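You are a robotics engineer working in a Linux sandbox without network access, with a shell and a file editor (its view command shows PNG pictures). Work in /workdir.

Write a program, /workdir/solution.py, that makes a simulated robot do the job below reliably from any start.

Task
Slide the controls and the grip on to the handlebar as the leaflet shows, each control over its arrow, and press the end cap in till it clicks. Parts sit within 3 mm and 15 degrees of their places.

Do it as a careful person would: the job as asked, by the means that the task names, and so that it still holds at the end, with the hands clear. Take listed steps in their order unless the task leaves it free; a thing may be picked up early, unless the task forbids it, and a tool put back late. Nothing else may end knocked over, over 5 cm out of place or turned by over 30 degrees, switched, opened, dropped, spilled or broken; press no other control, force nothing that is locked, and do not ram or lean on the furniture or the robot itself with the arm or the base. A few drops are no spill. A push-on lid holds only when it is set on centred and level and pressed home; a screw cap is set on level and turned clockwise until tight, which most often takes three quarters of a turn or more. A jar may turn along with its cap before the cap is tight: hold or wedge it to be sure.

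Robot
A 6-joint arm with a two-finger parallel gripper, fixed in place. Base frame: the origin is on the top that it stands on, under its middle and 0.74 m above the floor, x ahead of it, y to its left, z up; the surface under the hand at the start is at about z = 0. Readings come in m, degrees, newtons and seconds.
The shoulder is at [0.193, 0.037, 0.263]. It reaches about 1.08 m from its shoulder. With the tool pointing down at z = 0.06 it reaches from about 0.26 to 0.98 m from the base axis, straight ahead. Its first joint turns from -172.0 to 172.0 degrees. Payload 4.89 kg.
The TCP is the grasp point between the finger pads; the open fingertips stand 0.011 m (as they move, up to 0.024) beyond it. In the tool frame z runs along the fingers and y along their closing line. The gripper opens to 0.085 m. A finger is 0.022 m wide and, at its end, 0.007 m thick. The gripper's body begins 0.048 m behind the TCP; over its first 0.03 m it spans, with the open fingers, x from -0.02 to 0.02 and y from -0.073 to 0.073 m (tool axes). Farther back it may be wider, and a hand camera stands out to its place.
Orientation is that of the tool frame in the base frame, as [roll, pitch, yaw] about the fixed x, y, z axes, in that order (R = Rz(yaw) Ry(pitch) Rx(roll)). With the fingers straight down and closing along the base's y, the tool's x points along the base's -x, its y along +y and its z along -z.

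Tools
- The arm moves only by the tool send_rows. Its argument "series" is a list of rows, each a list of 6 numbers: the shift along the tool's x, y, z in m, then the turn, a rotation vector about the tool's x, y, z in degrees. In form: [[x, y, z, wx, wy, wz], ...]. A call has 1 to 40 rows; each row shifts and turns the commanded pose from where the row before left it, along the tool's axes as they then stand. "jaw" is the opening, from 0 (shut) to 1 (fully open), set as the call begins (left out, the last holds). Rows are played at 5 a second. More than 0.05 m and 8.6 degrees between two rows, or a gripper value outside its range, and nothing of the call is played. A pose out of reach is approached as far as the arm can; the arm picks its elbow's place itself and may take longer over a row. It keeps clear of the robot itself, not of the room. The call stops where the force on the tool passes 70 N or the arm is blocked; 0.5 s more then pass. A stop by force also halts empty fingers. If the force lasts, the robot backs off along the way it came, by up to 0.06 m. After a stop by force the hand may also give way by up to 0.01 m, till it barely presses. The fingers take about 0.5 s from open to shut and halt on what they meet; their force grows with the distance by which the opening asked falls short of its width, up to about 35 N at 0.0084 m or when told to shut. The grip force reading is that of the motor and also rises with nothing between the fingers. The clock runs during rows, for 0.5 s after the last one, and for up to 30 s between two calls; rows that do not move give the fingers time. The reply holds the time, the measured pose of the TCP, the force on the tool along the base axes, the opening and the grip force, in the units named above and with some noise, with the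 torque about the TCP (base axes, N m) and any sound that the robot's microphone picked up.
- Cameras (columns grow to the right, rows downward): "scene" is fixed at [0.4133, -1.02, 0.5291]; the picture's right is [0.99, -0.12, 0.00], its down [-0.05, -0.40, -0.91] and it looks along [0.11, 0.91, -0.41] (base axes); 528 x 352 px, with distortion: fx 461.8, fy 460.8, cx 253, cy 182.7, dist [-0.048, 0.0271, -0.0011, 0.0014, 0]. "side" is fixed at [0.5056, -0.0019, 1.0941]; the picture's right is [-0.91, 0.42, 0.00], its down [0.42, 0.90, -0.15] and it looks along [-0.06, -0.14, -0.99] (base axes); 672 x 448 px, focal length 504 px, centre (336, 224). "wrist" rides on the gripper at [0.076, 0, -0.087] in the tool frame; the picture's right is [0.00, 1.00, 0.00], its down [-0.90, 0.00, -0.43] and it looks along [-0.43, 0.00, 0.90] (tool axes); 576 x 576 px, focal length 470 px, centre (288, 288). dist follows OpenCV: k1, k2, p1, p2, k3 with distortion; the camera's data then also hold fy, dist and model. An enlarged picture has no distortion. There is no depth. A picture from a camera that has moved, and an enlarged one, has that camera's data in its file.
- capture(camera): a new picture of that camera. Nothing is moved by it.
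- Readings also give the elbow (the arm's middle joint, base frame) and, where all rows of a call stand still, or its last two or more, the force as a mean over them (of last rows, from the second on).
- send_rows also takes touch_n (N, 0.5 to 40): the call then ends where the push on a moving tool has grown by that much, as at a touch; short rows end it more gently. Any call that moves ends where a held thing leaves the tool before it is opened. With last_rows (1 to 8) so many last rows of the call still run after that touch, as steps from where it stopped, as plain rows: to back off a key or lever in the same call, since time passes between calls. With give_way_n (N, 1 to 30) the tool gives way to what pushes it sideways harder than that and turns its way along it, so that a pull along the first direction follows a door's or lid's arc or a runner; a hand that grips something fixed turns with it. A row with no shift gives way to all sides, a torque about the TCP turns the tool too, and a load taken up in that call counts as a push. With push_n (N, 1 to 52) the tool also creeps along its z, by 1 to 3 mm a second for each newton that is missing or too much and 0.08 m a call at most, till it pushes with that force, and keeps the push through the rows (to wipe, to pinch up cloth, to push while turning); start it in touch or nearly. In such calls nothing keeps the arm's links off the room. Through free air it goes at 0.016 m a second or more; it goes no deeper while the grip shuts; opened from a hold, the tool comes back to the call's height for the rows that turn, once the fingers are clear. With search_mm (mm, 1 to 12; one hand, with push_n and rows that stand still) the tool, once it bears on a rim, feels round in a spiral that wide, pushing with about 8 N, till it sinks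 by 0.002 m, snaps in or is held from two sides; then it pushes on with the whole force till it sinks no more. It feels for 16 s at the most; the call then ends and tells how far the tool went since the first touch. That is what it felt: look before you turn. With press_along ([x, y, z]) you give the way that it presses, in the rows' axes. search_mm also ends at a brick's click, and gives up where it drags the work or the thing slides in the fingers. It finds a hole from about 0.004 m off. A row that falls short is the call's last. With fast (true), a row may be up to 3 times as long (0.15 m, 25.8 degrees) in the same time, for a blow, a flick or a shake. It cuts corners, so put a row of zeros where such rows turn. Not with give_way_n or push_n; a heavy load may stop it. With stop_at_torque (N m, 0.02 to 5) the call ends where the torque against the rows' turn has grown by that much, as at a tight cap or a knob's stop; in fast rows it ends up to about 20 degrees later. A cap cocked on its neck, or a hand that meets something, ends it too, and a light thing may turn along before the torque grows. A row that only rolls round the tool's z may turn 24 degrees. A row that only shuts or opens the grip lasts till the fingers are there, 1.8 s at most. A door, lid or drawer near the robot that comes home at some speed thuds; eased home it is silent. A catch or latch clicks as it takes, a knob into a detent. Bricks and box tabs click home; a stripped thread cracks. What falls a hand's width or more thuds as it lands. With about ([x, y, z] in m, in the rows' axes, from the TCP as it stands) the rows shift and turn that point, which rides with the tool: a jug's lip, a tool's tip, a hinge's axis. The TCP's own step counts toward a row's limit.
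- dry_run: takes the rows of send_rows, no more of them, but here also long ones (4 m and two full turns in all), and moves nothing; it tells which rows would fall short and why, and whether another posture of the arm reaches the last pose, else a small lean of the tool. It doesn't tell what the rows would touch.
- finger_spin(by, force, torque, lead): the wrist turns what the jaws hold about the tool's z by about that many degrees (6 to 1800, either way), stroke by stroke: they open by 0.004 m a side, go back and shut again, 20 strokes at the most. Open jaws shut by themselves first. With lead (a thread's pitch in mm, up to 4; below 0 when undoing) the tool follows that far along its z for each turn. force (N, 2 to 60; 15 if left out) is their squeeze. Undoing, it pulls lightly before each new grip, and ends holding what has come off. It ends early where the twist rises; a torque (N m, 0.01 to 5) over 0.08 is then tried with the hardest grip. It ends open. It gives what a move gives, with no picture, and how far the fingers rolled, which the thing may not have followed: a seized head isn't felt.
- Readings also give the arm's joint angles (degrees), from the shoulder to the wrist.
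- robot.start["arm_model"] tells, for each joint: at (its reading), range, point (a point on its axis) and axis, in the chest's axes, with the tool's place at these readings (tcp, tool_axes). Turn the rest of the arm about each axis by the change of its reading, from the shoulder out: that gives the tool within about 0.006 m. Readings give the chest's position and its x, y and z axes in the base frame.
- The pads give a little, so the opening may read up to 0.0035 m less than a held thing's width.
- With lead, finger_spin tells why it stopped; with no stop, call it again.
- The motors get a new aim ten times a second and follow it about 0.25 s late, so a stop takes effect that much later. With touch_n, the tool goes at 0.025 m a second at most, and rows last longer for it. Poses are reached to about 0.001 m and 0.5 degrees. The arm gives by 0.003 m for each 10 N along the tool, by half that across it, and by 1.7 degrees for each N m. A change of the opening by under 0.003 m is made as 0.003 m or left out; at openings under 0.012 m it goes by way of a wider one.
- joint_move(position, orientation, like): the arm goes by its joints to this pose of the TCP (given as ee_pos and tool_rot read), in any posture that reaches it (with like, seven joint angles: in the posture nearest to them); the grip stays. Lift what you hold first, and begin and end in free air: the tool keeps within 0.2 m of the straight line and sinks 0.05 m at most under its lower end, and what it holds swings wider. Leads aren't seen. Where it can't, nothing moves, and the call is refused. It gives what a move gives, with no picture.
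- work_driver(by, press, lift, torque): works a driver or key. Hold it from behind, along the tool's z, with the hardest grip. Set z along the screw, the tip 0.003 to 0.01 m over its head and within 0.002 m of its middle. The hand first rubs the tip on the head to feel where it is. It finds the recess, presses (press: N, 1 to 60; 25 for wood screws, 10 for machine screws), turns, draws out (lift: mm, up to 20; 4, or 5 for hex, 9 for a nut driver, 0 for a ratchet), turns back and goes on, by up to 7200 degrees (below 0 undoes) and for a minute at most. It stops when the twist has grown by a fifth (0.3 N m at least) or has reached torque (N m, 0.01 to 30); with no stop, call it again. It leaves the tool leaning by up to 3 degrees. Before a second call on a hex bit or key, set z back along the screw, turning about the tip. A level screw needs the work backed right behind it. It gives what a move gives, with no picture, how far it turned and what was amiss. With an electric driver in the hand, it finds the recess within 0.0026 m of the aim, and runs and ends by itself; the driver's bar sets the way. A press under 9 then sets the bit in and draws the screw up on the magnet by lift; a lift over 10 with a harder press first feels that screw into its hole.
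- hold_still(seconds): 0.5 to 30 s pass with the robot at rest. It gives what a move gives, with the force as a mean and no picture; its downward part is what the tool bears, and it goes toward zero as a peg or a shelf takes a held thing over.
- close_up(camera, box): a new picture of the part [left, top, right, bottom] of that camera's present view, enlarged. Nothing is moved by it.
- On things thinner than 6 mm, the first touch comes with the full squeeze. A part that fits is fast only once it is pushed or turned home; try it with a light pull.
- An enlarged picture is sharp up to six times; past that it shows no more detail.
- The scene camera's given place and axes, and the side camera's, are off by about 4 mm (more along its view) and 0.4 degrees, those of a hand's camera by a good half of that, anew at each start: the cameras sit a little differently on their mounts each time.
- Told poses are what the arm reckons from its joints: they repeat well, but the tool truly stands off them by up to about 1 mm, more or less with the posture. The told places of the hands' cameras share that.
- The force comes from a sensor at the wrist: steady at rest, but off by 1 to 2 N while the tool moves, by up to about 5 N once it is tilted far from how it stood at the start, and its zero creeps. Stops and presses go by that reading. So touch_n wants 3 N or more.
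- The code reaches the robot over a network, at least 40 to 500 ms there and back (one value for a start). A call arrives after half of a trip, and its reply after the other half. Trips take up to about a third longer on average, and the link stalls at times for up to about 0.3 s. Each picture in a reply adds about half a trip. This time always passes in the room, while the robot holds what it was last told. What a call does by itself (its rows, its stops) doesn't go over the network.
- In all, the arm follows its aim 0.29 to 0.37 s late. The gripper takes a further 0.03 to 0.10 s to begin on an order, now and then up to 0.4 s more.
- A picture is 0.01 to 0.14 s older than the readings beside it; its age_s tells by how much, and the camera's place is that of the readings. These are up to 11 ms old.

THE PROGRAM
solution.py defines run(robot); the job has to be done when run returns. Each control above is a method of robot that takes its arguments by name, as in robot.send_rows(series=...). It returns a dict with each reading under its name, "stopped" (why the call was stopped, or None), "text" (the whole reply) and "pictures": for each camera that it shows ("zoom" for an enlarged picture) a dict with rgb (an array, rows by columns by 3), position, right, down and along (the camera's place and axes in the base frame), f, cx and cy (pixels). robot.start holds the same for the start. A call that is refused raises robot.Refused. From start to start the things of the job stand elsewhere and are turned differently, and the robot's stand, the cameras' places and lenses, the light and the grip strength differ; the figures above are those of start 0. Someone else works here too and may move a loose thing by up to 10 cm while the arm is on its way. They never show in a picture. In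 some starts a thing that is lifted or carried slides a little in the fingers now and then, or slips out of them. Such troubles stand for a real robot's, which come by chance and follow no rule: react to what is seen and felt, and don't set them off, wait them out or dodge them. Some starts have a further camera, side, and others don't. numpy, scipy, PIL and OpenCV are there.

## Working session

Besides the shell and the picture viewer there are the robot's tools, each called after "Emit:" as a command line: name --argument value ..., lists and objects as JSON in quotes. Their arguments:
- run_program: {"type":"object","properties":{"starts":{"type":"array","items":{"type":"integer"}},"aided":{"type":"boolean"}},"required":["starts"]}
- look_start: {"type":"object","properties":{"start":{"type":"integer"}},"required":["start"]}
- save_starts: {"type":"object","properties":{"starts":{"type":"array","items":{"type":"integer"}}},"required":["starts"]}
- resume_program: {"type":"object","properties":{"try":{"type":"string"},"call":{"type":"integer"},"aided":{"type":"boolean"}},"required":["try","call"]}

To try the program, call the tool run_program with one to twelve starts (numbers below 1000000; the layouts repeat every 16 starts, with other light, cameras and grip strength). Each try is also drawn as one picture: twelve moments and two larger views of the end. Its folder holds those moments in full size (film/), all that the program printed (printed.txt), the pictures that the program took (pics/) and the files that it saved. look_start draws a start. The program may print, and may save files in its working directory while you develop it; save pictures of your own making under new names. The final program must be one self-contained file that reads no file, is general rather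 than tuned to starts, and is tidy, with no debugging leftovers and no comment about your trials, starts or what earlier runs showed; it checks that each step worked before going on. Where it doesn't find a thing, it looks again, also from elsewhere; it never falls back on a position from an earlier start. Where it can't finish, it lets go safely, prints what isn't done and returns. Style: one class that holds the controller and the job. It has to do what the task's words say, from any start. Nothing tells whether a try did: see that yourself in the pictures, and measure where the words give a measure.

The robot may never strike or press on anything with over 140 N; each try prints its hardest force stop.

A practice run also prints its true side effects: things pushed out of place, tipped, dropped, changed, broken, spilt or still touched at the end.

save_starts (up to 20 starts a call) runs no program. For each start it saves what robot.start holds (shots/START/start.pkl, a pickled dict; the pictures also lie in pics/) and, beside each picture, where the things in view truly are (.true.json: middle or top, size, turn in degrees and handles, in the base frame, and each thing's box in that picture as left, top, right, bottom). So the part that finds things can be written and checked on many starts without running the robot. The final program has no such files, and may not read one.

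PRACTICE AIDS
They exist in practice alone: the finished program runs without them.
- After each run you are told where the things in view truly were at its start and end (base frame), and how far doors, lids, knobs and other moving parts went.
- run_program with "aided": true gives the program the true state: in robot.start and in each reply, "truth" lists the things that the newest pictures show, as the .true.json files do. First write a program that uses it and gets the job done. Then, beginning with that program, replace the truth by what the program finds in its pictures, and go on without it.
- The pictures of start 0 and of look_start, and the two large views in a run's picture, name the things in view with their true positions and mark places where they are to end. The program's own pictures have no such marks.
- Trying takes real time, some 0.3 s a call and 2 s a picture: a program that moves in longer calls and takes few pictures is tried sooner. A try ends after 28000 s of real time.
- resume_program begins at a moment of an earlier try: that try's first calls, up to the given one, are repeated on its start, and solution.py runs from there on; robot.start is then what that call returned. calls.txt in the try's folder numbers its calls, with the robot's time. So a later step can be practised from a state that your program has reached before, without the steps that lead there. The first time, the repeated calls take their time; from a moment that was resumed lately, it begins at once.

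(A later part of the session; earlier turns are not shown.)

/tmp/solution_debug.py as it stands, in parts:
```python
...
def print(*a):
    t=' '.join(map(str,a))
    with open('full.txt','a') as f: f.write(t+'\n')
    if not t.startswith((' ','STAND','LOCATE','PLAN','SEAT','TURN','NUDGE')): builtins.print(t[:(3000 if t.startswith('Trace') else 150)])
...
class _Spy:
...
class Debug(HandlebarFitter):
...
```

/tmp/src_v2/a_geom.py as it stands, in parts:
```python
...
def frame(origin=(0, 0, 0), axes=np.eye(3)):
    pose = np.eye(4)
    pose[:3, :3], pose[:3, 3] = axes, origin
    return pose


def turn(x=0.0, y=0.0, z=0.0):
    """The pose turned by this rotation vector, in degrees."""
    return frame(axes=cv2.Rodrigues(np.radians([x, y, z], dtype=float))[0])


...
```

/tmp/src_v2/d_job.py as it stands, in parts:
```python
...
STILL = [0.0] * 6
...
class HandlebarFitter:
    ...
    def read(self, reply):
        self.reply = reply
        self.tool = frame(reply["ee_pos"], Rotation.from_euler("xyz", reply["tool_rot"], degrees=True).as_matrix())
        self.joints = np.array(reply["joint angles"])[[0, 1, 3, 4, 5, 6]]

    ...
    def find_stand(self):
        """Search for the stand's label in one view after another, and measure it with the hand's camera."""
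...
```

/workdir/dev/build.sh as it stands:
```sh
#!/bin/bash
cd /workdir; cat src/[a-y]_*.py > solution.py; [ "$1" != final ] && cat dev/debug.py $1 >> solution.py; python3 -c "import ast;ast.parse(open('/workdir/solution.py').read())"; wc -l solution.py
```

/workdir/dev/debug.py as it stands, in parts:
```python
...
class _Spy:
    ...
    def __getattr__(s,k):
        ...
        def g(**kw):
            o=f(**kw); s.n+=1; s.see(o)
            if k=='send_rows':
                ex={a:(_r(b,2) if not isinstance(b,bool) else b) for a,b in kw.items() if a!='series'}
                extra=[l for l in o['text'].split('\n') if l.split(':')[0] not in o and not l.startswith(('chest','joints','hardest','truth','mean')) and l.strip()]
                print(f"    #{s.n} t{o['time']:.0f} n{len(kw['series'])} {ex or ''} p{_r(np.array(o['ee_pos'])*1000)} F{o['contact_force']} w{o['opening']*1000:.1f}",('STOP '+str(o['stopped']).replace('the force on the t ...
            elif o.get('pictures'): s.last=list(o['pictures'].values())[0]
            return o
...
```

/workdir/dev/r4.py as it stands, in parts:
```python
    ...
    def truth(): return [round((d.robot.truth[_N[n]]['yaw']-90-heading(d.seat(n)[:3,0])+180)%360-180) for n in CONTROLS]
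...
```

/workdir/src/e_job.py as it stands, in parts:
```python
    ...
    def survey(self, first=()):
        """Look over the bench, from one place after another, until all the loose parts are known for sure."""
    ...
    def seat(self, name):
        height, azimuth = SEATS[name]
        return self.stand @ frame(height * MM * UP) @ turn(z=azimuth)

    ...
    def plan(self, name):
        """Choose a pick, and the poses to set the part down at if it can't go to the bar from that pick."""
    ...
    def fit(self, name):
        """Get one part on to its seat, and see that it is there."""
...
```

View /workdir/runs/049_start61/film.png

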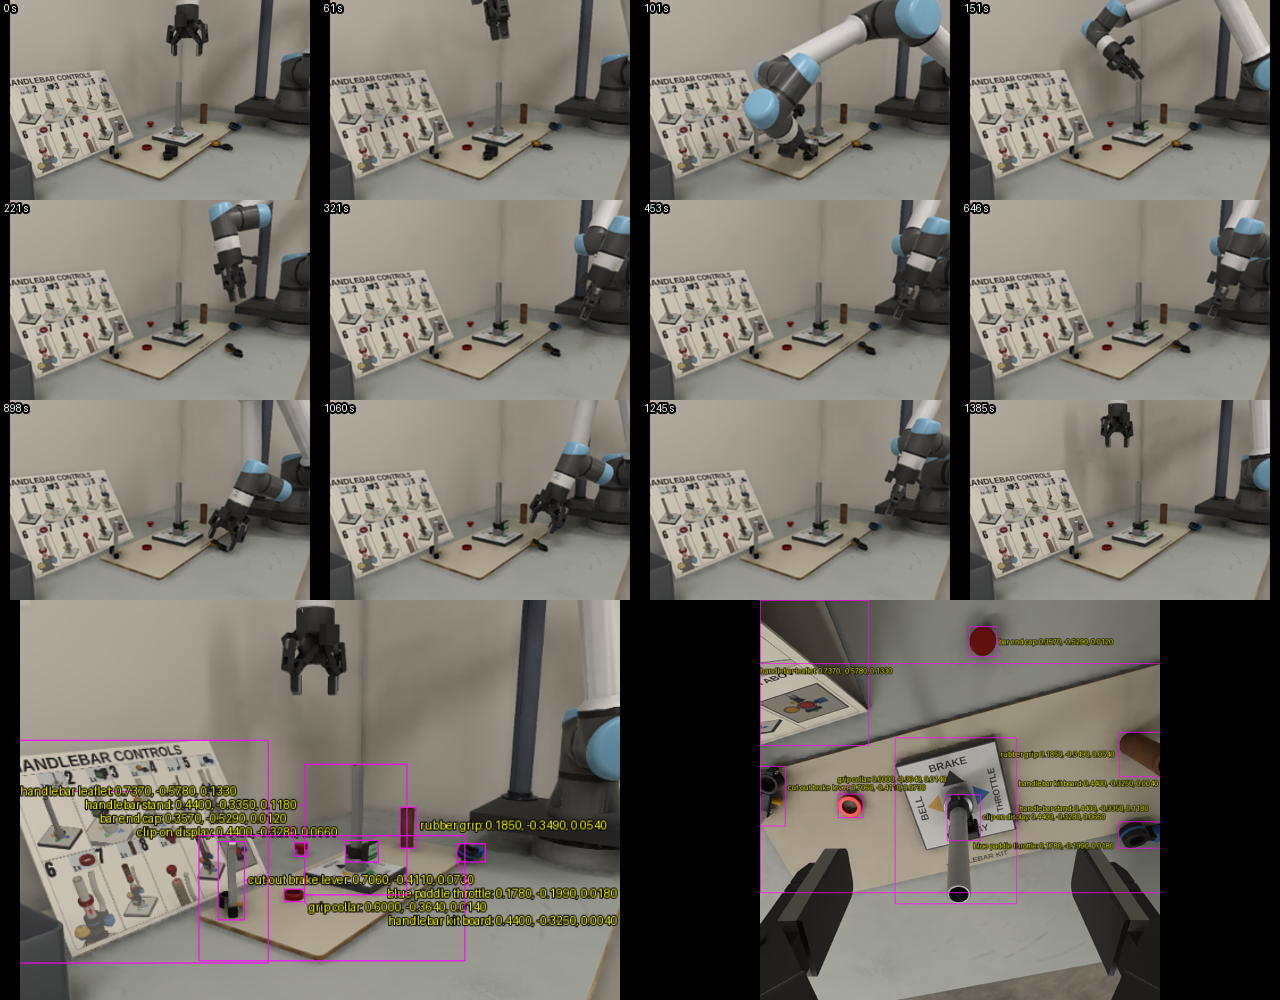

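View /workdir/runs/049_start63/film.png

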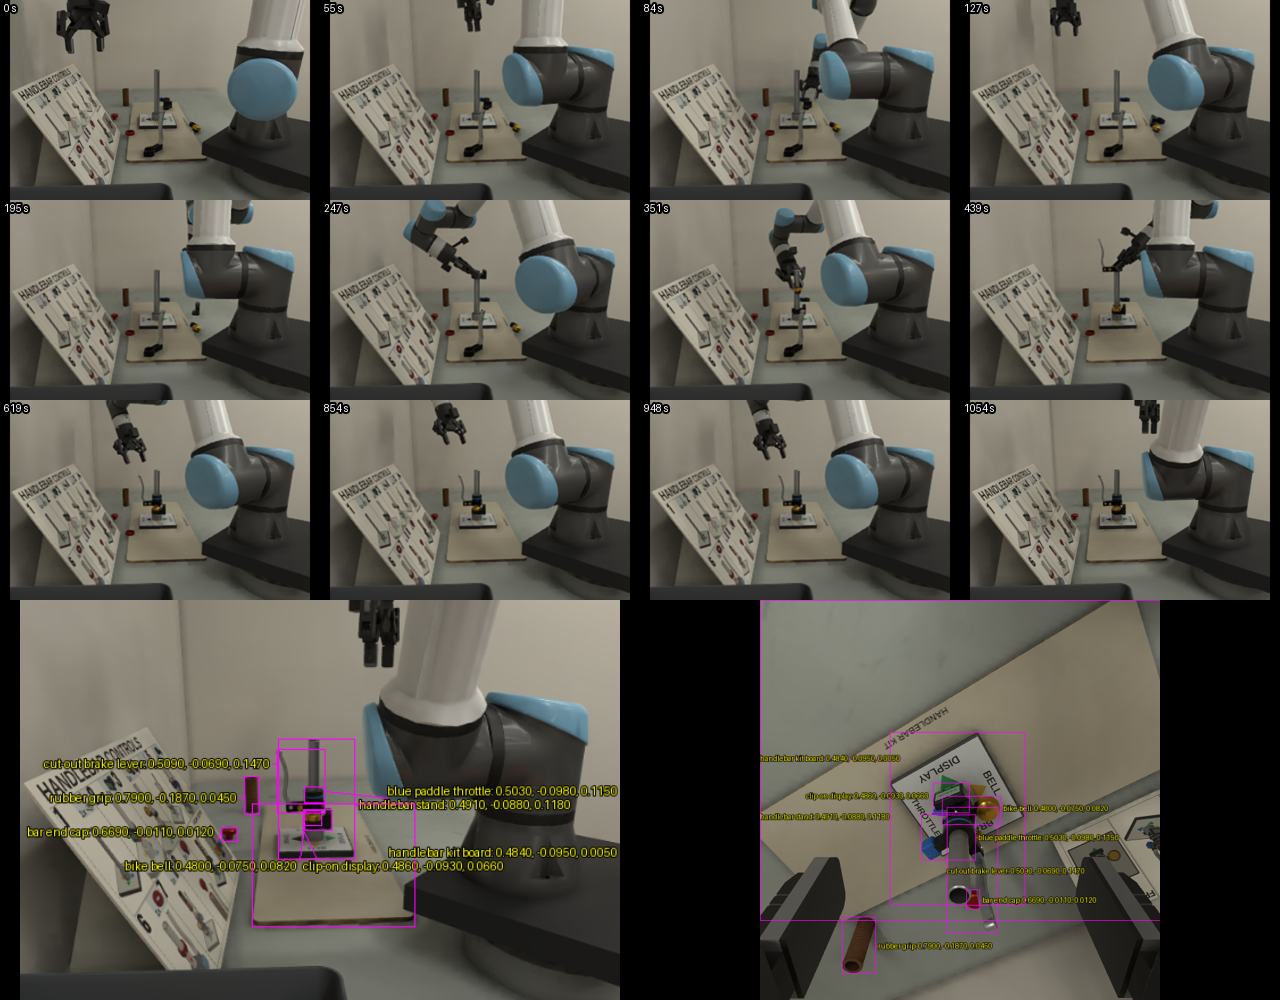

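```bash
cd /workdir; ls runs/049_start61 runs/049_start61/film; ls runs/049_start61/pics | grep png | tr '\n' ' ' | cut -c1-1500; echo; sed -n 50,125p runs/049_start61/calls.txt | tr '\n' ';' | sed 's/ s / /g; s/send_rows/r/g'
```

```text
runs/049_start61:
calls.txt
film
film.png
pics
printed.txt
solution.py

runs/049_start61/film:
00_0s.png
01_61s.png
02_101s.png
03_151s.png
04_221s.png
05_321s.png
06_453s.png
07_646s.png
08_898s.png
09_1060s.png
10_1245s.png
11_1385s.png
000_scene.png 000_side.png 000_wrist.png 002_wrist.png 004_zoom.png 007_zoom.png 009_zoom.png 012_zoom.png 014_wrist.png 017_wrist.png 020_wrist.png 023_wrist.png 026_wrist.png 029_wrist.png 032_wrist.png 034_wrist.png 035_zoom.png 038_zoom.png 041_zoom.png 045_zoom.png 052_zoom.png 055_zoom.png 056_zoom.png 078_zoom.png 081_zoom.png 083_wrist.png 084_zoom.png 086_zoom.png 089_zoom.png 094_zoom.png 099_zoom.png 104_wrist.png 106_wrist.png 107_zoom.png 110_zoom.png 112_zoom.png 114_zoom.png 117_zoom.png 121_zoom.png 129_wrist.png 130_zoom.png 132_zoom.png 134_zoom.png 138_zoom.png 145_wrist.png 146_zoom.png 149_zoom.png 151_zoom.png 155_zoom.png 162_wrist.png 163_zoom.png 166_zoom.png 168_zoom.png 172_zoom.png 179_wrist.png 180_zoom.png 182_zoom.png 185_zoom.png 188_zoom.png 196_wrist.png 197_zoom.png 199_zoom.png 201_zoom.png 205_zoom.png 212_wrist.png 213_zoom.png 215_zoom.png 218_zoom.png 221_zoom.png 229_wrist.png 230_zoom.png 232_zoom.png 234_zoom.png 238_zoom.png 245_wrist.png 246_zoom.png 248_zoom.png 250_zoom.png 254_zoom.png 261_wrist.png 262_zoom.png 264_zoom.png 266_zoom.png 270_zoom.png 277_wrist.png 278_zoom.png 280_zoom.png 282_zoom.png 286_zoom.png 293_wrist.png 294_zoom.png 296_zoom.png 298_zoom.png 302_zoom.png 309_wrist.png 310_zoom.png 312_zoom.png 314_zoom.png 318_zoom.png 326_wrist.png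 327_zoom.png 329_zoom.png 331_zoom.png 335_zoom.png 343_wrist.png 344_zoom.png 346_zoom.png 348_zoom.png 352_zoom.png 359_wrist.png 360_zoom.png 362_zoom.png 364_zoom.png 36

50 131.9 r;51 134.4 r;52 136.8 r;53 138.5 r;54 140.2 r;55 141.9 r;56 143.7 r;57 151.2 r;58 155.9 r;59 157.7 r;60 157.8 close_up;61 161.3 r;62 161.4 close_up;63 163.8 r;64 163.8 capture;65 165.4 close_up;66 168.8 r;67 168.8 close_up;68 172.5 r;69 172.6 close_up;70 183.1 r;71 193.3 r;72 193.3 close_up;73 194.4 r;74 197.1 r;75 198.9 r;76 200.8 r;77 200.8 close_up;78 207.6 r;79 209.9 r;80 212.0 r;81 212.0 capture;82 217.8 r;83 217.8 capture;84 221.3 close_up;85 224.5 r;86 224.6 close_up;87 228.9 r;88 229.0 close_up;89 232.1 r;90 232.2 close_up;91 235.7 r;92 235.8 close_up;93 248.4 r;94 250.9 r;95 251.0 close_up;96 252.2 r;97 254.8 r;98 256.5 r;99 258.1 r;100 259.6 r;101 262.2 r;102 262.3 capture;103 262.5 close_up;104 266.0 r;105 266.0 close_up;106 271.7 r;107 271.7 close_up;108 284.7 r;109 286.8 r;110 286.9 close_up;111 288.0 r;112 290.5 r;113 292.3 r;114 294.0 r;115 295.2 r;116 298.3 r;117 298.3 capture;118 298.6 close_up;119 302.1 r;120 302.1 close_up;121 308.4 r;122 308.5 close_up;123 321.1 r;124 323.8 r;125 323.9 close_up;
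```

```bash
cd /workdir; python3 - <<'E'
import cv2,numpy as np,glob
d='runs/049_start61/pics/'
fs=sorted(glob.glob(d+'*.png')); print([f[-13:-4] for f in fs[-62:-20]])
sel=['084','086','089','094','099','107','114','117','121','130','132','134','138','146','155']
ims=[]
for s in sel:
    f=glob.glob(d+s+'_*.png')[0]; im=cv2.resize(cv2.imread(f),(300,300)); cv2.putText(im,s,(4,18),0,.6,(0,255,255),2); ims.append(im)
cv2.imwrite('/tmp/m.png',np.vstack([np.hstack(ims[k:k+5]) for k in range(0,15,5)]))
E
```

```text
['442_wrist', '/443_zoom', '/445_zoom', '/447_zoom', '/451_zoom', '459_wrist', '/460_zoom', '/462_zoom', '/464_zoom', '/467_zoom', '476_wrist', '/477_zoom', '/479_zoom', '/481_zoom', '/484_zoom', '492_wrist', '/493_zoom', '/495_zoom', '/498_zoom', '/501_zoom', '509_wrist', '/510_zoom', '/512_zoom', '/514_zoom', '/517_zoom', '525_wrist', '/526_zoom', '/528_zoom', '/530_zoom', '/533_zoom', '541_wrist', '/542_zoom', '/544_zoom', '/547_zoom', '/550_zoom', '557_wrist', '559_wrist', '561_wrist', '563_wrist', '565_wrist', '567_wrist', '569_wrist']
```

View /tmp/m.png

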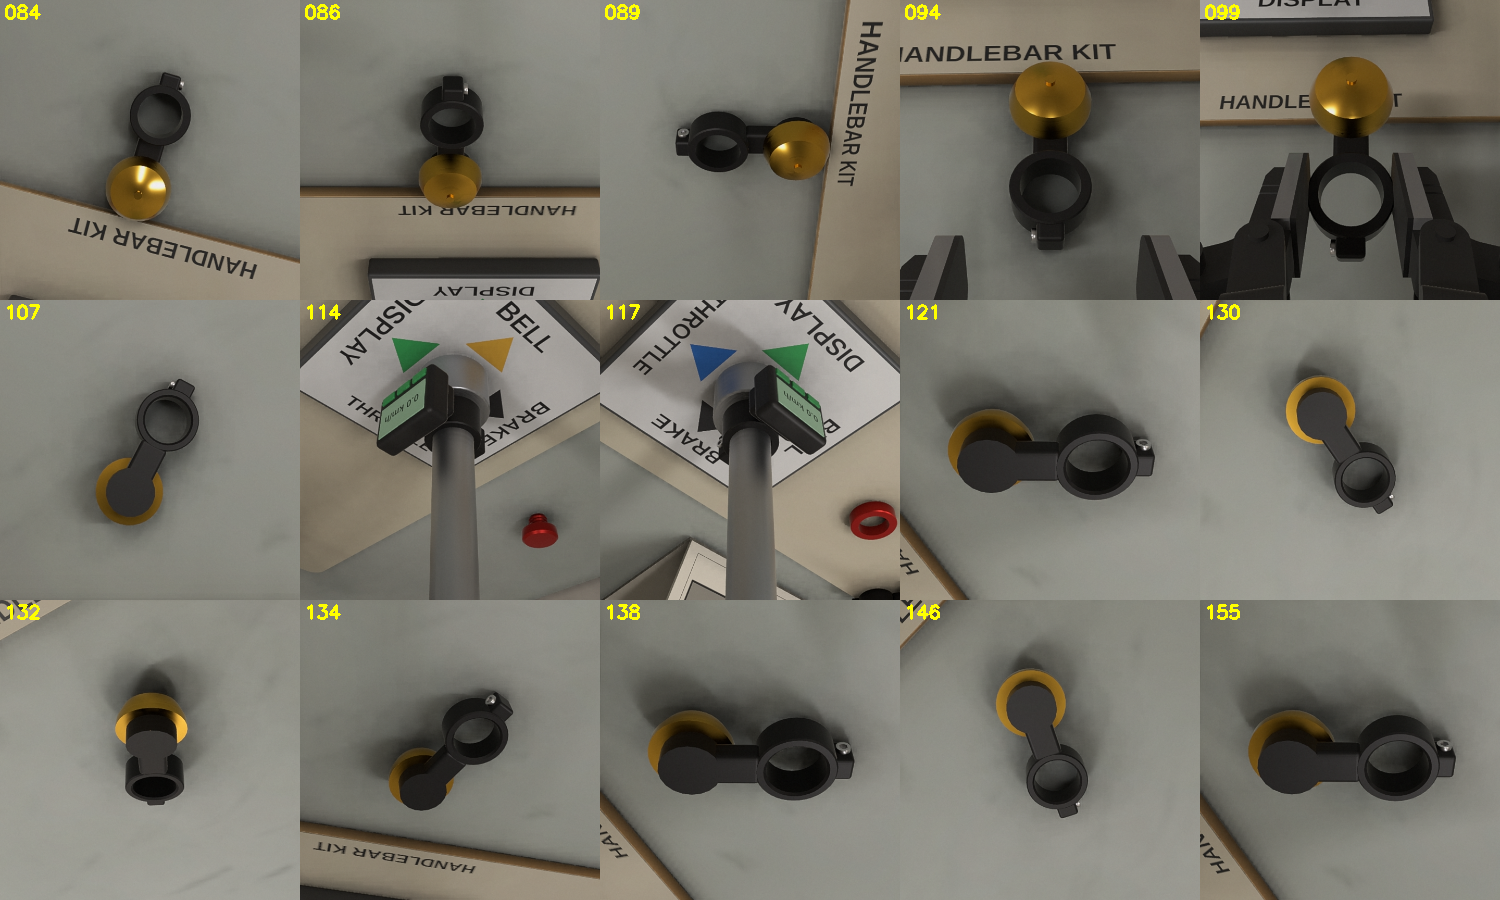

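```bash
cd /workdir; cat dev/chaos.py | cut -c1-240; cat dev/r3.py | cut -c1-240
```

```text
# practice only: let parts go in mid-carry, to exercise the recovery
_rng=np.random.default_rng(); _dropped=collections.Counter()
_travel=Debug.travel; _sight=Debug.sight_bar
def _drop(s):
    _dropped[s.held.name]+=1; print('DROP',s.held.name,_show(inv(s.stand)@s.tool@s.held.pose))
    s.send([STILL]*3,jaw=min(1,(s.held.width+.008)/OPEN)); s.send([STILL]*4,jaw=s.jaw/OPEN)
def travel(s,goal):
    if s.held and s.holding() and _dropped[s.held.name]<1 and _rng.uniform()<.75:
        way=s.route(s.joints,joints_for(goal))
        if way:
            js=np.concatenate([np.linspace(a,b,int(np.abs(np.subtract(a,b)).max())+2) for a,b in zip(way,way[1:])])
            try: _travel(s,arm_at(js[int(_rng.uniform(.05,.999)*len(js))])[0])
            except RuntimeError as e: print('chaos',e)
            if s.holding(): _drop(s)
            raise RuntimeError('dropped')
    _travel(s,goal)
Debug.travel=travel
# practice only: tumble each part a few times before fitting it
_rng=np.random.default_rng()
def fit(s,name,_fit=Debug.fit):
    for k in range({'grip':0,'collar':1,'cap':1}.get(name,2)*(name not in s.fitted)):
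        try:
            s.recover()
            if not s.locate(name): print('NOT FOUND',name,s.true(name)); continue
            pick=next(s.picks(name,s.loose[name],{n:off_axis(g[0]) for n,g in enumerate(grasps(name))}))
            s.pick_up(name,pick)
            places=s.free_places(name,apply(s.kit,(.15,-.17,0))); place=places[0]; best=None
            for _ in range(400):
                tool=hand_axes(_rng.uniform(0,360),_rng.uniform(-75,75))@turn(x=_rng.uniform(-40,40)); T=tool@s.held.pose
                mid=apply(T,SHAPES[name].middle); low=apply(T,SHAPES[name].corners)[:,2].min()
                tool=frame((place[0]-mid[0],place[1]-mid[1],_rng.uniform(.02,.035)-low))@tool; score=T[2,2]+_rng.uniform(0,1.2)
                if (best is None or score<best[0]) and s.clearance(joints_for(tool),s.held.width+.01,s.things(),s.load())>.012 and s.route(s.joints,joints_for(tool)): best=(score,tool)
            s.travel(best[1]); print('DROP',name,_show(s.tool@s.held.pose)); s.set_jaw(min(OPEN,s.held.width+.02)); s.last_held_at=[s.tool[:3,3]*(1,1,0)+.02*UP]; s.held=None; s.slide(raised(s.asked,.06))
        except (RuntimeError,StopIteration,TypeError) as e: print('setup',name,repr(e))
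    _fit(s,name)
Debug.fit=fit
```

```bash
cd /workdir; cat > dev/r6.py <<'E'
# practice only: begin the job afresh from a resumed moment, some parts being on the bar already
ON=['display']; UPTO='bell'; MOST=4
def run(robot):
    r=robot.send_rows(series=[STILL]*2,jaw=1.0); pics={}
    for c in ('scene','wrist'): pics.update(robot.capture(camera=c)['pictures'])
    spy=_Spy(robot); spy.start={**r,'pictures':pics}
    d=Debug(spy); d.troubles=(RuntimeError,robot.Refused); _D.append(d)
    try:
        d.find_stand()
        for n in ON: d.fitted[n]=d.seat(n); d.settled.add(n)
        d.survey(); plan=d.plan; count=[0]
        def counted(name):
            count[0]+=1
            if count[0]>MOST: raise KeyboardInterrupt
            return plan(name)
        d.plan=counted; d.fit(UPTO)
    except KeyboardInterrupt: print('enough')
    except Exception: print(traceback.format_exc())
    finally: pickle.dump(_LOG,open('log.pkl','wb'))
E
bash dev/build.sh dev/r6.py
```

```text
2093 solution.py
```

Emit:
resume_program --try "049_start61" --call 91 --aided true

```text
start 61: the program ran to its end; ended at 257 s after 41 calls; force stops 0; side effects: none; picture: runs/050_start61/film.png
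truly, at the start (base frame, m): clip-on display middle [0.621, -0.261, 0.026], turned -80.0 degrees; bike bell middle [0.419, -0.165, 0.013], turned -1.0 degrees; cut-out brake lever middle [0.705, -0.41, 0.073], turned 144.0 degrees; blue paddle throttle middle [0.178, -0.199, 0.018], turned -110.0 degrees; grip collar middle [0.6, -0.364, 0.014], turned -29.0 degrees; rubber grip middle [0.185, -0.349, 0.054], turned -15.0 degrees; bar end cap middle [0.357, -0.529, 0.012], turned 121.0 degrees; handlebar stand middle [0.44, -0.335, 0.118], turned -180.0 degrees; handlebar kit board middle [0.44, -0.325, 0.004], turned -180.0 degrees
truly, at the end (base frame, m): clip-on display middle [0.44, -0.328, 0.066], turned -180.0 degrees; bike bell middle [0.449, -0.112, 0.008], turned 152.0 degrees; cut-out brake lever middle [0.706, -0.41, 0.073], turned 144.0 degrees; blue paddle throttle middle [0.178, -0.199, 0.018], turned -110.0 degrees; grip collar middle [0.6, -0.364, 0.014], turned -29.0 degrees; rubber grip middle [0.185, -0.349, 0.054], turned -15.0 degrees; bar end cap middle [0.357, -0.529, 0.012], turned 121.0 degrees
stand: it isn't where it seemed to be
stand: it isn't where it seemed to be
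stand: it isn't where it seemed to be
Traceback (most recent call last):
  File "solution.py", line 2083, in run
    d.find_stand()
    ~~~~~~~~~~~~^^
  File "solution.py", line 2003, in find_stand
    try: super().find_stand()
         ~~~~~~~~~~~~~~~~~~^^
  File "solution.py", line 1106, in find_stand
    raise RuntimeError("the stand isn't to be seen")
<run_path>.RuntimeError: the stand isn't to be seen
```

```bash
cd /workdir; f=$(ls -d runs/* | tail -1)/full.txt; sed -n '/FIT bell/,$p' $f | cut -c1-200 | head -70
```

```text
(no output)
```

```bash
cd /workdir; python3 - <<'E'
s=open('dev/r6.py').read()
s=s.replace("    try:\n        d.find_stand()","    try:\n        global find_label\n        t=spy.truth['handlebar stand']; P=frame((*t['centre'][:2],0))@turn(z=t['yaw']); keep=find_label; find_label=lambda v:(1,P)\n        d.find_stand(); find_label=keep")
s=s.replace("pics.update(robot.capture(camera=c)['pictures'])","pics.update(spy.capture(camera=c)['pictures'])").replace("    r=robot.send_rows","    spy=_Spy(robot); r=robot.send_rows").replace("    spy=_Spy(robot); spy.start","    spy.start")
open('dev/r6.py','w').write(s)
E
bash dev/build.sh dev/r6.py; grep -h "^STAND" runs/042_start53/full.txt | cut -c1-500
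```

```text
2095 solution.py
STAND [526.4, -52.8, 0.0] yaw -44.6 up [0.0, -0.0] tilt 0.0 fix [-0.09, 0.43, 8.7, -0.09, -0.26, -0.09] skew [-0.95, 0.94, -0.25] white [124. 130. 126.] {'name': 'handlebar stand', 'centre': [0.527, -0.053, 0.118], 'size': [0.146, 0.146, 0.217], 'yaw': -45.0, 'tilt': 0, 'foot_top_z': [0.009, 0.226]}
```

Emit:
resume_program --try "049_start61" --call 91 --aided true

```text
start 61: the program ran to its end; ended at 272 s after 19 calls; force stops 0; side effects: none; picture: runs/051_start61/film.png
truly, at the start (base frame, m): clip-on display middle [0.621, -0.261, 0.026], turned -80.0 degrees; bike bell middle [0.419, -0.165, 0.013], turned -1.0 degrees; cut-out brake lever middle [0.705, -0.41, 0.073], turned 144.0 degrees; blue paddle throttle middle [0.178, -0.199, 0.018], turned -110.0 degrees; grip collar middle [0.6, -0.364, 0.014], turned -29.0 degrees; rubber grip middle [0.185, -0.349, 0.054], turned -15.0 degrees; bar end cap middle [0.357, -0.529, 0.012], turned 121.0 degrees; handlebar stand middle [0.44, -0.335, 0.118], turned -180.0 degrees; handlebar kit board middle [0.44, -0.325, 0.004], turned -180.0 degrees
truly, at the end (base frame, m): clip-on display middle [0.44, -0.328, 0.066], turned -180.0 degrees; bike bell middle [0.449, -0.112, 0.008], turned 152.0 degrees; cut-out brake lever middle [0.706, -0.41, 0.073], turned 144.0 degrees; blue paddle throttle middle [0.178, -0.199, 0.018], turned -110.0 degrees; grip collar middle [0.6, -0.364, 0.014], turned -29.0 degrees; rubber grip middle [0.185, -0.349, 0.054], turned -15.0 degrees; bar end cap middle [0.357, -0.529, 0.012], turned 121.0 degrees; handlebar stand middle [0.44, -0.335, 0.118], turned -180.0 degrees; handlebar kit board middle [0.44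, -0.325, 0.004], turned -180.0 degrees
Traceback (most recent call last):
  File "solution.py", line 2092, in run
    d.plan=counted; d.fit(UPTO)
                    ~~~~~^^^^^^
  File "solution.py", line 2051, in fit
    _LOG.append(dict(kind='fit',name=name,pose=None,views=[],n=s.robot.n,state=_state(s))); print('  FIT',name,'call',s.robot.n,'t',s.reply['time']); pickle.dump(_LOG,open('log.pkl','wb')); super().fit(name)
                                                                               ~~~~~~^^^
  File "solution.py", line 2052, in _state
    def _state(s): return pickle.loads(pickle.dumps({k:v for k,v in s.__dict__.items() if k not in('robot','views','reply','troubles')}))
                                       ~~~~~~~~~~~~^^^^^^^^^^^^^^^^^^^^^^^^^^^^^^^^^^^^^^^^^^^^^^^^^^^^^^^^^^^^^^^^^^^^^^^^^^^^^^^^^^^^^
AttributeError: Can't get local object 'run.<locals>.counted'
```

```bash
cd /workdir; f=$(ls -d runs/* | tail -1)/full.txt; sed -n '/FIT bell/,$p' $f | cut -c1-200 | head -70
```

```text
(no output)
```

```bash
cd /workdir; sed -i 's/plan=d.plan; count/plan=Debug.plan; count/; s/def counted(name)/def counted(s,name)/; s/return plan(name)/return plan(s,name)/; s/d.plan=counted/Debug.plan=counted/' dev/r6.py; bash dev/build.sh dev/r6.py
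```

```text
2095 solution.py
```

Emit:
resume_program --try "049_start61" --call 91 --aided true

```text
start 61: the program ran to its end; ended at 458 s after 94 calls; force stops 0; side effects: none; picture: runs/052_start61/film.png
truly, at the start (base frame, m): clip-on display middle [0.621, -0.261, 0.026], turned -80.0 degrees; bike bell middle [0.419, -0.165, 0.013], turned -1.0 degrees; cut-out brake lever middle [0.705, -0.41, 0.073], turned 144.0 degrees; blue paddle throttle middle [0.178, -0.199, 0.018], turned -110.0 degrees; grip collar middle [0.6, -0.364, 0.014], turned -29.0 degrees; rubber grip middle [0.185, -0.349, 0.054], turned -15.0 degrees; bar end cap middle [0.357, -0.529, 0.012], turned 121.0 degrees; handlebar stand middle [0.44, -0.335, 0.118], turned -180.0 degrees; handlebar kit board middle [0.44, -0.325, 0.004], turned -180.0 degrees
truly, at the end (base frame, m): clip-on display middle [0.44, -0.328, 0.066], turned -180.0 degrees; bike bell middle [0.441, -0.135, 0.008], turned 153.0 degrees; cut-out brake lever middle [0.706, -0.41, 0.073], turned 144.0 degrees; blue paddle throttle middle [0.178, -0.199, 0.018], turned -110.0 degrees; grip collar middle [0.6, -0.364, 0.014], turned -29.0 degrees; rubber grip middle [0.185, -0.349, 0.054], turned -15.0 degrees; bar end cap middle [0.357, -0.529, 0.012], turned 121.0 degrees; handlebar stand middle [0.44, -0.335, 0.118], turned -180.0 degrees; handlebar kit board middle [0.44, -0.325, 0.004], turned -180.0 degrees
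bell: the fingers didn't shut on it
bell: the fingers didn't shut on it
bell: the fingers didn't shut on it
bell: the fingers didn't shut on it
enough
```

```bash
cd /workdir; f=$(ls -d runs/* | tail -1)/full.txt; sed -n '/FIT bell/,$p' $f | cut -c1-200 | head -60
```

```text
  FIT bell call 26 t 303.6
    #27 t309 n9  p[451.4, -110.9, 197.2] F[0.0, -0.6, -0.1] w85.2   
  spot time 0.1 pic 28
    #30 t312 n6  p[530.4, -65.2, 150.2] F[-0.2, 0.5, -1.1] w85.2   
    #32 t315 n13  p[426.4, -21.0, 150.1] F[-0.1, 0.0, 0.6] w85.2   
LOCATE bell merit 0.87 share 0.76 [458.1, -93.2, 16.6] yaw -117.8 up [13.4, -0.5] tilt 166.5 TRUE [440.5, -127.9] z[-13.0, 29.0] yaw 62.0 tilt 168 (0.3s)
PLAN bell cost 8.9 lean -16 az 90 w 77.9 open 85 q [-27.0, 29.0, 142.0, 180.0, 103.0, -1.0] RESTAGE (11.2s)
    #34 t328 n4 {'jaw': 1.0} p[426.5, -21.0, 150.1] F[-0.1, -0.2, 0.5] w85.2   
    #35 t331 n9  p[448.7, -92.2, 85.0] F[0.0, -0.6, -0.2] w85.2   
    #37 t332 n2  p[448.9, -99.8, 61.9] F[-0.4, 0.2, -0.3] w85.2   
    #38 t335 n10 {'touch_n': 6.0} p[449.2, -110.6, 27.8] F[-0.2, 0.0, -0.3] w85.2   
    #39 t336 n4 {'jaw': 0.0} p[449.2, -110.6, 28.0] F[0.1, 0.1, 0.1] w73.6   
    #40 t338 n4 {'jaw': 1.0} p[449.2, -110.6, 28.0] F[0.3, 0.2, -0.2] w85.2   
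    #41 t340 n4  p[448.7, -92.6, 85.3] F[0.1, 0.6, -0.2] w85.2   
  TAKE share [0.73] shift  w 0.0852
bell: the fingers didn't shut on it
    #42 t342 n9  p[447.4, -111.4, 196.8] F[0.6, -0.3, -0.7] w85.2   
  spot time 0.1 pic 43
    #45 t346 n9  p[401.5, -196.8, 149.9] F[0.6, -0.2, 0.8] w85.2   
    #47 t351 n23  p[425.9, -28.9, 149.7] F[-0.1, 0.1, -0.2] w85.2   
LOCATE bell merit 0.83 share 0.67 [456.3, -99.3, 16.5] yaw -117.3 up [12.9, 0.0] tilt 167.1 TRUE [438.5, -132.9] z[-13.0, 29.0] yaw 62.0 tilt 168 (0.3s)
PLAN bell cost 9.0 lean -20 az 90 w 77.9 open 85 q [-28.0, 33.0, 146.0, 195.0, 102.0, -4.0] RESTAGE (9.8s)
    #49 t363 n4 {'jaw': 1.0} p[425.9, -28.9, 149.7] F[-0.1, 0.0, -0.1] w85.2   
    #50 t365 n7  p[439.4, -96.0, 84.4] F[-0.5, 0.7, -0.1] w85.2   
    #52 t366 n2  p[442.3, -103.6, 62.0] F[-0.5, 0.0, -0.3] w85.2   
    #53 t369 n10 {'touch_n': 6.0} p[447.3, -115.8, 28.1] F[-0.4, 0.2, -0.3] w85.2   
    #54 t371 n4 {'jaw': 0.0} p[446.7, -116.3, 28.5] F[0.6, 0.7, 2.2] w73.6   
    #55 t372 n4 {'jaw': 1.0} p[447.1, -116.2, 27.5] F[-0.3, 0.3, 0.3] w85.2   
    #56 t374 n4  p[439.3, -96.3, 83.8] F[0.1, 0.2, -0.4] w85.2   
  TAKE share [0.68] shift  w 0.0852
bell: the fingers didn't shut on it
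    #57 t377 n11  p[445.2, -117.6, 196.0] F[0.5, 0.6, -0.6] w85.2   
  spot time 0.1 pic 58
    #60 t380 n9  p[422.4, -212.8, 150.3] F[0.2, 0.4, -0.9] w85.2   
    #62 t387 n26  p[424.4, -34.8, 149.8] F[-0.5, 0.4, 0.1] w85.2   
LOCATE bell merit 0.81 share 0.65 [454.2, -105.4, 16.6] yaw -117.0 up [12.8, 0.6] tilt 167.2 TRUE [436.8, -139.0] z[-13.0, 29.0] yaw 63.0 tilt 168 (0.3s)
PLAN bell cost 10.5 lean -15 az 90 w 77.9 open 85 q [-29.0, 29.0, 142.0, 179.0, 102.0, -4.0] RESTAGE (10.6s)
    #64 t399 n4 {'jaw': 1.0} p[424.4, -34.7, 149.8] F[0.0, 0.1, 0.2] w85.2   
    #65 t402 n9  p[444.9, -105.8, 84.7] F[-0.1, -0.1, -0.2] w85.2   
    #67 t403 n2  p[444.8, -112.8, 61.5] F[0.5, 0.5, -0.6] w85.2   
    #68 t406 n10 {'touch_n': 6.0} p[444.7, -122.7, 27.2] F[-0.1, 0.6, 0.4] w85.2   
    #69 t407 n4 {'jaw': 0.0} p[444.8, -122.7, 27.4] F[-0.4, 0.4, 3.7] w73.6   
    #70 t409 n4 {'jaw': 1.0} p[444.8, -122.4, 26.1] F[0.2, 0.0, 0.3] w85.2   
    #71 t410 n4  p[445.1, -106.4, 84.6] F[0.0, 0.4, 0.0] w85.2   
  TAKE share [0.74] shift  w 0.0852
bell: the fingers didn't shut on it
    #72 t413 n9  p[443.6, -123.3, 196.1] F[0.2, 0.4, -0.3] w85.2   
  spot time 0.1 pic 73
    #75 t417 n9  p[396.9, -209.7, 149.3] F[0.3, 0.0, 0.3] w85.2   
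    #77 t422 n23  p[421.4, -40.7, 149.2] F[0.0, 0.6, 0.2] w85.2   
LOCATE bell merit 0.80 share 0.71 [451.6, -111.1, 16.4] yaw -116.0 up [12.9, 0.0] tilt 167.1 TRUE [434.8, -145.0] z[-13.0, 29.0] yaw 63.0 tilt 168 (0.3s)
PLAN bell cost 12.0 lean -20 az 90 w 77.9 open 85 q [-31.0, 33.0, 147.0, 196.0, 101.0, -8.0] RESTAGE (10.1s)
    #79 t434 n4 {'jaw': 1.0} p[421.4, -40.8, 149.3] F[0.1, 0.7, 0.2] w85.2   
    #80 t437 n8  p[434.5, -108.6, 84.7] F[-0.6, 0.6, -0.6] w85.2   
    #82 t438 n2  p[437.6, -116.2, 61.4] F[0.1, -0.1, -0.4] w85.2   
    #83 t440 n10 {'touch_n': 6.0} p[442.7, -128.0, 28.2] F[-0.1, -0.1, 0.4] w85.2   
    #84 t442 n4 {'jaw': 0.0} p[442.8, -127.9, 28.6] F[-0.1, 0.3, 0.7] w73.6   
    #85 t444 n4 {'jaw': 1.0} p[442.7, -127.9, 28.5] F[0.0, 0.0, 0.1] w85.2   
    #86 t445 n4  p[434.3, -109.2, 84.6] F[-0.2, 0.0, -0.4] w85.2   
  TAKE share [0.68] shift  w 0.0852
```

```bash
cd /workdir; python3 - <<'E'
import glob,re,collections,os
tot=collections.Counter(); n=0; ns=0
for d in sorted(glob.glob('runs/*')):
    k=int(d[5:8])
    if k<26 or not os.path.exists(d+'/printed.txt'): continue
    src=open(d+'/solution.py').read()
    if 'practice only' in src or 'log=pickle.load' in src or 'class HandlebarFitter' not in src: continue
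    t=open(d+'/printed.txt').read(); n+=1
    sl=[l.split(':')[0] for l in t.split('\n') if 'left the tool' in l or "isn't in the fingers" in l]
    nd=[l[:110] for l in t.split('\n') if l.startswith('Not done')]
    tot.update(sl); ns+=bool(sl)
    if sl or nd: print(d[5:],sl,nd)
print(n,ns,tot,sum(tot.values()))
E
cat runs/049_start63/calls.txt | awk '$1>=225 && $1<=275' | tr '\n' ';' | sed 's/ s / /g; s/send_rows/r/g'; ls runs/049_start63/pics | grep png | sed -n 70,100p | tr '\n' ' '
```

```text
026_start18 [] ["Not done: the cap isn't fitted: it isn't to be seen"]
026_start20 ['throttle', 'throttle'] ["Not done: the cap isn't fitted: it isn't to be seen"]
027_start28 ['display', 'display', 'throttle', 'cap'] []
030_start32 ['display', 'throttle'] []
031_start19 ['display'] ["Not done: the display isn't at its place: the camera can't get a view; not on the bar: display, bell, lever, t"]
031_start30 ['display', 'lever', 'grip'] []
037_start49 ['throttle', 'grip'] []
037_start52 ['bell', 'lever'] []
048_start59 ['bell', 'throttle'] []
049_start61 ['bell', 'bell'] ["Not done: the bell isn't at its place: it isn't to be seen; not on the bar: bell, lever, throttle, collar, gri"]
049_start63 ['display', 'collar'] ["Not done: the collar isn't at its place: it isn't to be seen; not on the bar: collar, grip, cap"]
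43 10 Counter({'throttle': 6, 'display': 6, 'bell': 4, 'lever': 2, 'grip': 2, 'cap': 1, 'collar': 1}) 22
225 590.4 r;226 593.1 r;227 594.8 r;228 596.7 r;229 598.0 r;230 600.6 r;231 602.7 r;232 608.0 r;233 610.1 r;234 610.3 close_up;235 618.7 r;236 618.9 close_up;237 623.1 r;238 623.3 capture;239 623.8 close_up;240 627.5 r;241 627.7 close_up;242 631.2 r;243 631.4 close_up;244 639.9 r;245 647.4 r;246 647.7 close_up;247 649.1 r;248 651.8 r;249 653.7 r;250 655.6 r;251 655.9 close_up;252 662.9 r;253 665.2 r;254 667.2 r;255 667.5 capture;256 669.7 r;257 670.0 capture;258 673.0 r;259 673.3 capture;260 675.8 r;261 676.0 capture;262 679.6 r;263 679.8 capture;264 683.7 r;265 684.0 capture;266 689.9 r;267 690.1 capture;268 693.6 r;269 693.8 capture;270 697.5 r;271 697.7 close_up;272 701.5 r;273 701.8 close_up;274 703.5 r;275 703.8 close_up;249_zoom.png 254_zoom.png 256_zoom.png 257_zoom.png 275_zoom.png 278_zoom.png 280_wrist.png 281_zoom.png 283_zoom.png 285_zoom.png 288_zoom.png 294_zoom.png 298_wrist.png 300_wrist.png 302_wrist.png 304_wrist.png 306_wrist.png 308_wrist.png 311_wrist.png 313_wrist.png 315_zoom.png 317_zoom.png 319_zoom.png 321_zoom.png 323_wrist.png 325_wrist.png 327_wrist.png 329_wrist.png 331_wrist.png 334_wrist.png 336_wrist.png 
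```

```bash
cd /workdir; cat > solution.py <<'E'
def run(robot):
    s=robot.start; print({k:s[k] for k in s if k not in('pictures','truth','arm_model','text')})
    for k in range(8):
        o=robot.capture(camera='scene'); print([(t['centre'],t['tilt'],t['yaw']) for t in o.get('truth') or [] if t['name'] in('grip collar','bike bell','clip-on display')])
E
python3 - <<'E'
import cv2,numpy as np,glob
d='/workdir/runs/049_start63/pics/'
ims=[]
for s in ['281','283','285','288','294','298','300','302']:
    f=glob.glob(d+s+'_*.png')[0]; im=cv2.resize(cv2.imread(f),(330,330)); cv2.putText(im,s,(4,18),0,.6,(0,255,255),2); ims.append(im)
cv2.imwrite('/tmp/m.png',np.vstack([np.hstack(ims[k:k+4]) for k in range(0,8,4)]))
E
```

```text
(no output)
```

View /tmp/m.png

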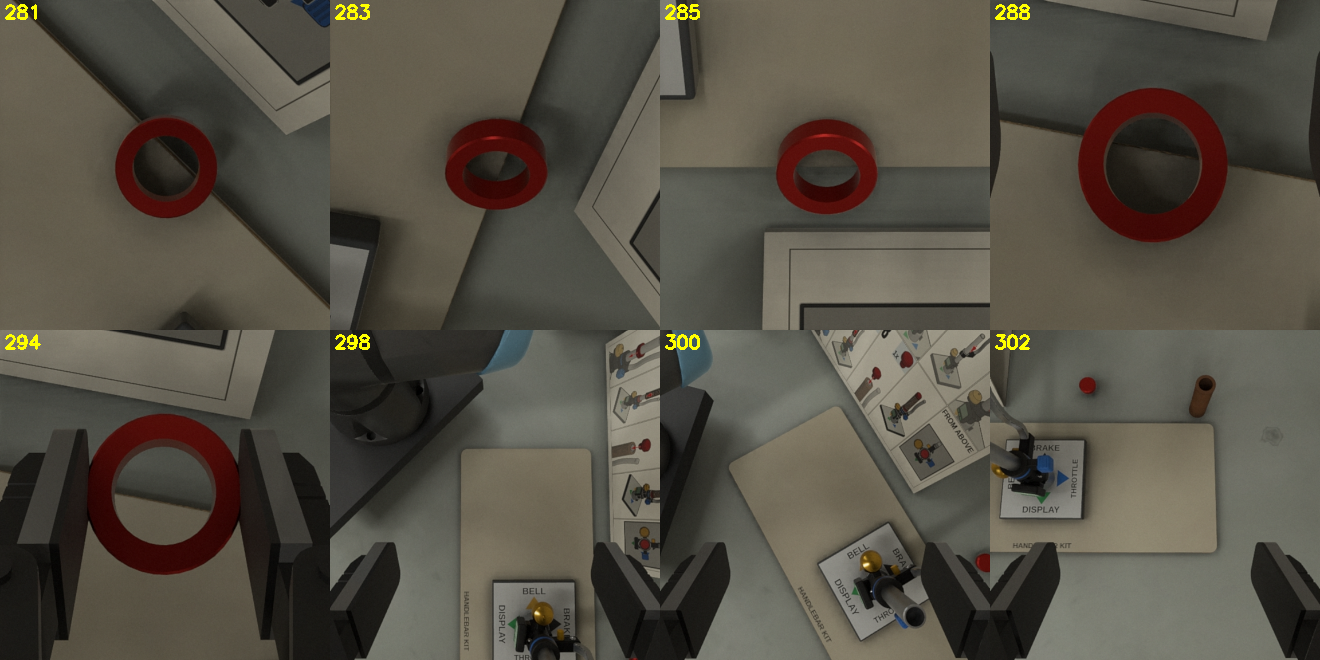

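Emit:
resume_program --try "049_start63" --call 252 --aided true

```text
start 63: the program ran to its end; ended at 666 s after 8 calls; force stops 0; side effects: cockpit collar on the floor; picture: runs/053_start63/film.png
truly, at the start (base frame, m): clip-on display middle [0.58, -0.261, 0.026], turned 23.0 degrees; bike bell middle [0.343, -0.144, 0.017], turned -130.0 degrees; cut-out brake lever middle [0.327, 0.113, 0.073], turned 1.0 degrees; blue paddle throttle middle [0.691, -0.378, 0.011], turned 94.0 degrees; grip collar middle [0.485, 0.068, 0.014], turned -122.0 degrees; rubber grip middle [0.79, -0.187, 0.045], turned -136.0 degrees; bar end cap middle [0.669, -0.011, 0.012], turned 65.0 degrees; handlebar leaflet middle [0.447, 0.294, 0.133], turned -45.0 degrees; handlebar stand middle [0.491, -0.088, 0.118], turned -45.0 degrees
truly, at the end (base frame, m): clip-on display middle [0.486, -0.093, 0.066], turned -52.0 degrees; bike bell middle [0.48, -0.075, 0.082], turned -142.0 degrees; cut-out brake lever middle [0.509, -0.069, 0.147], turned 134.0 degrees; blue paddle throttle middle [0.503, -0.098, 0.115], turned 49.0 degrees; grip collar middle [0.37, -1.04, -0.732], turned -154.0 degrees; rubber grip middle [0.79, -0.187, 0.045], turned -136.0 degrees; bar end cap middle [0.669, -0.011, 0.012], turned 65.0 degrees; handlebar stand middle [0.491, -0.088, 0.118], turned -45.0 degrees; handlebar kit board middle [0.484, -0.095, 0.005], turned -45.0 degrees; handlebar leaflet middle [0.447, 0.294, 0.133], turned -45.0 degrees
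{'stopped': 'stopped in row 19: the held thing left the tool; the commanded pose is now the measured one', 'time': 662.9, 'ee_pos': [0.2846, 0.0209, 0.2353], 'tool_rot': [-139.0, -27.5, 106.6], 'contact_force': [1.6, -0.5, 0.7], 'moment': [0.14, 0.05, -0.04], 'opening': 0.0, 'gripper_force': 31.5, 'joint angles': [-21.6, -2.2, 0.0, 125.7, 76.0, 97.6, 44.7], 'elbow': [0.0479, 0.0119, 0.6881], "joints allow a turn about the tool's z of": [130.0, -220.0], 'chest position': [0.0001, 0.0001, 0.263], 'chest axes': [[1.0, 0.0, 0.0], [0.0, 1.0, 0.0], [0.0, 0.0, 1.0]], 'heard': 'thud', 'stopped in row 19': 'the held thing left the tool; the commanded pose is now the measured one'}
[([0.486, -0.093, 0.066], 0, -52.0), ([0.48, -0.075, 0.082], 0, -142.0), ([0.057, -0.27, 0.017], 92, 60.0)]
[([0.486, -0.093, 0.066], 0, -52.0), ([0.48, -0.075, 0.082], 0, -142.0), ([-0.017, -0.351, -0.621], 87, 57.0)]
[([0.486, -0.093, 0.066], 0, -52.0), ([0.48, -0.075, 0.082], 0, -142.0), ([0.148, -0.563, -0.725], 151, 174.0)]
[([0.486, -0.093, 0.066], 0, -52.0), ([0.48, -0.075, 0.082], 0, -142.0), ([0.182, -0.851, -0.693], 47, 135.0)]
[([0.486, -0.093, 0.066], 0, -52.0), ([0.48, -0.075, 0.082], 0, -142.0), ([0.355, -1.06, -0.709], 109, 120.0)]
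[([0.486, -0.093, 0.066], 0, -52.0), ([0.48, -0.075, 0.082], 0, -142.0), ([0.355, -1.039, -0.719], 98, 171.0)]
[([0.486, -0.093, 0.066], 0, -52.0), ([0.48, -0.075, 0.082], 0, -142.0), ([0.39, -1.01, -0.723], 128, 104.0)]
[([0.486, -0.093, 0.066], 0, -52.0), ([0.48, -0.075, 0.082], 0, -142.0), ([0.38, -1.049, -0.73], 19, -83.0)]
```

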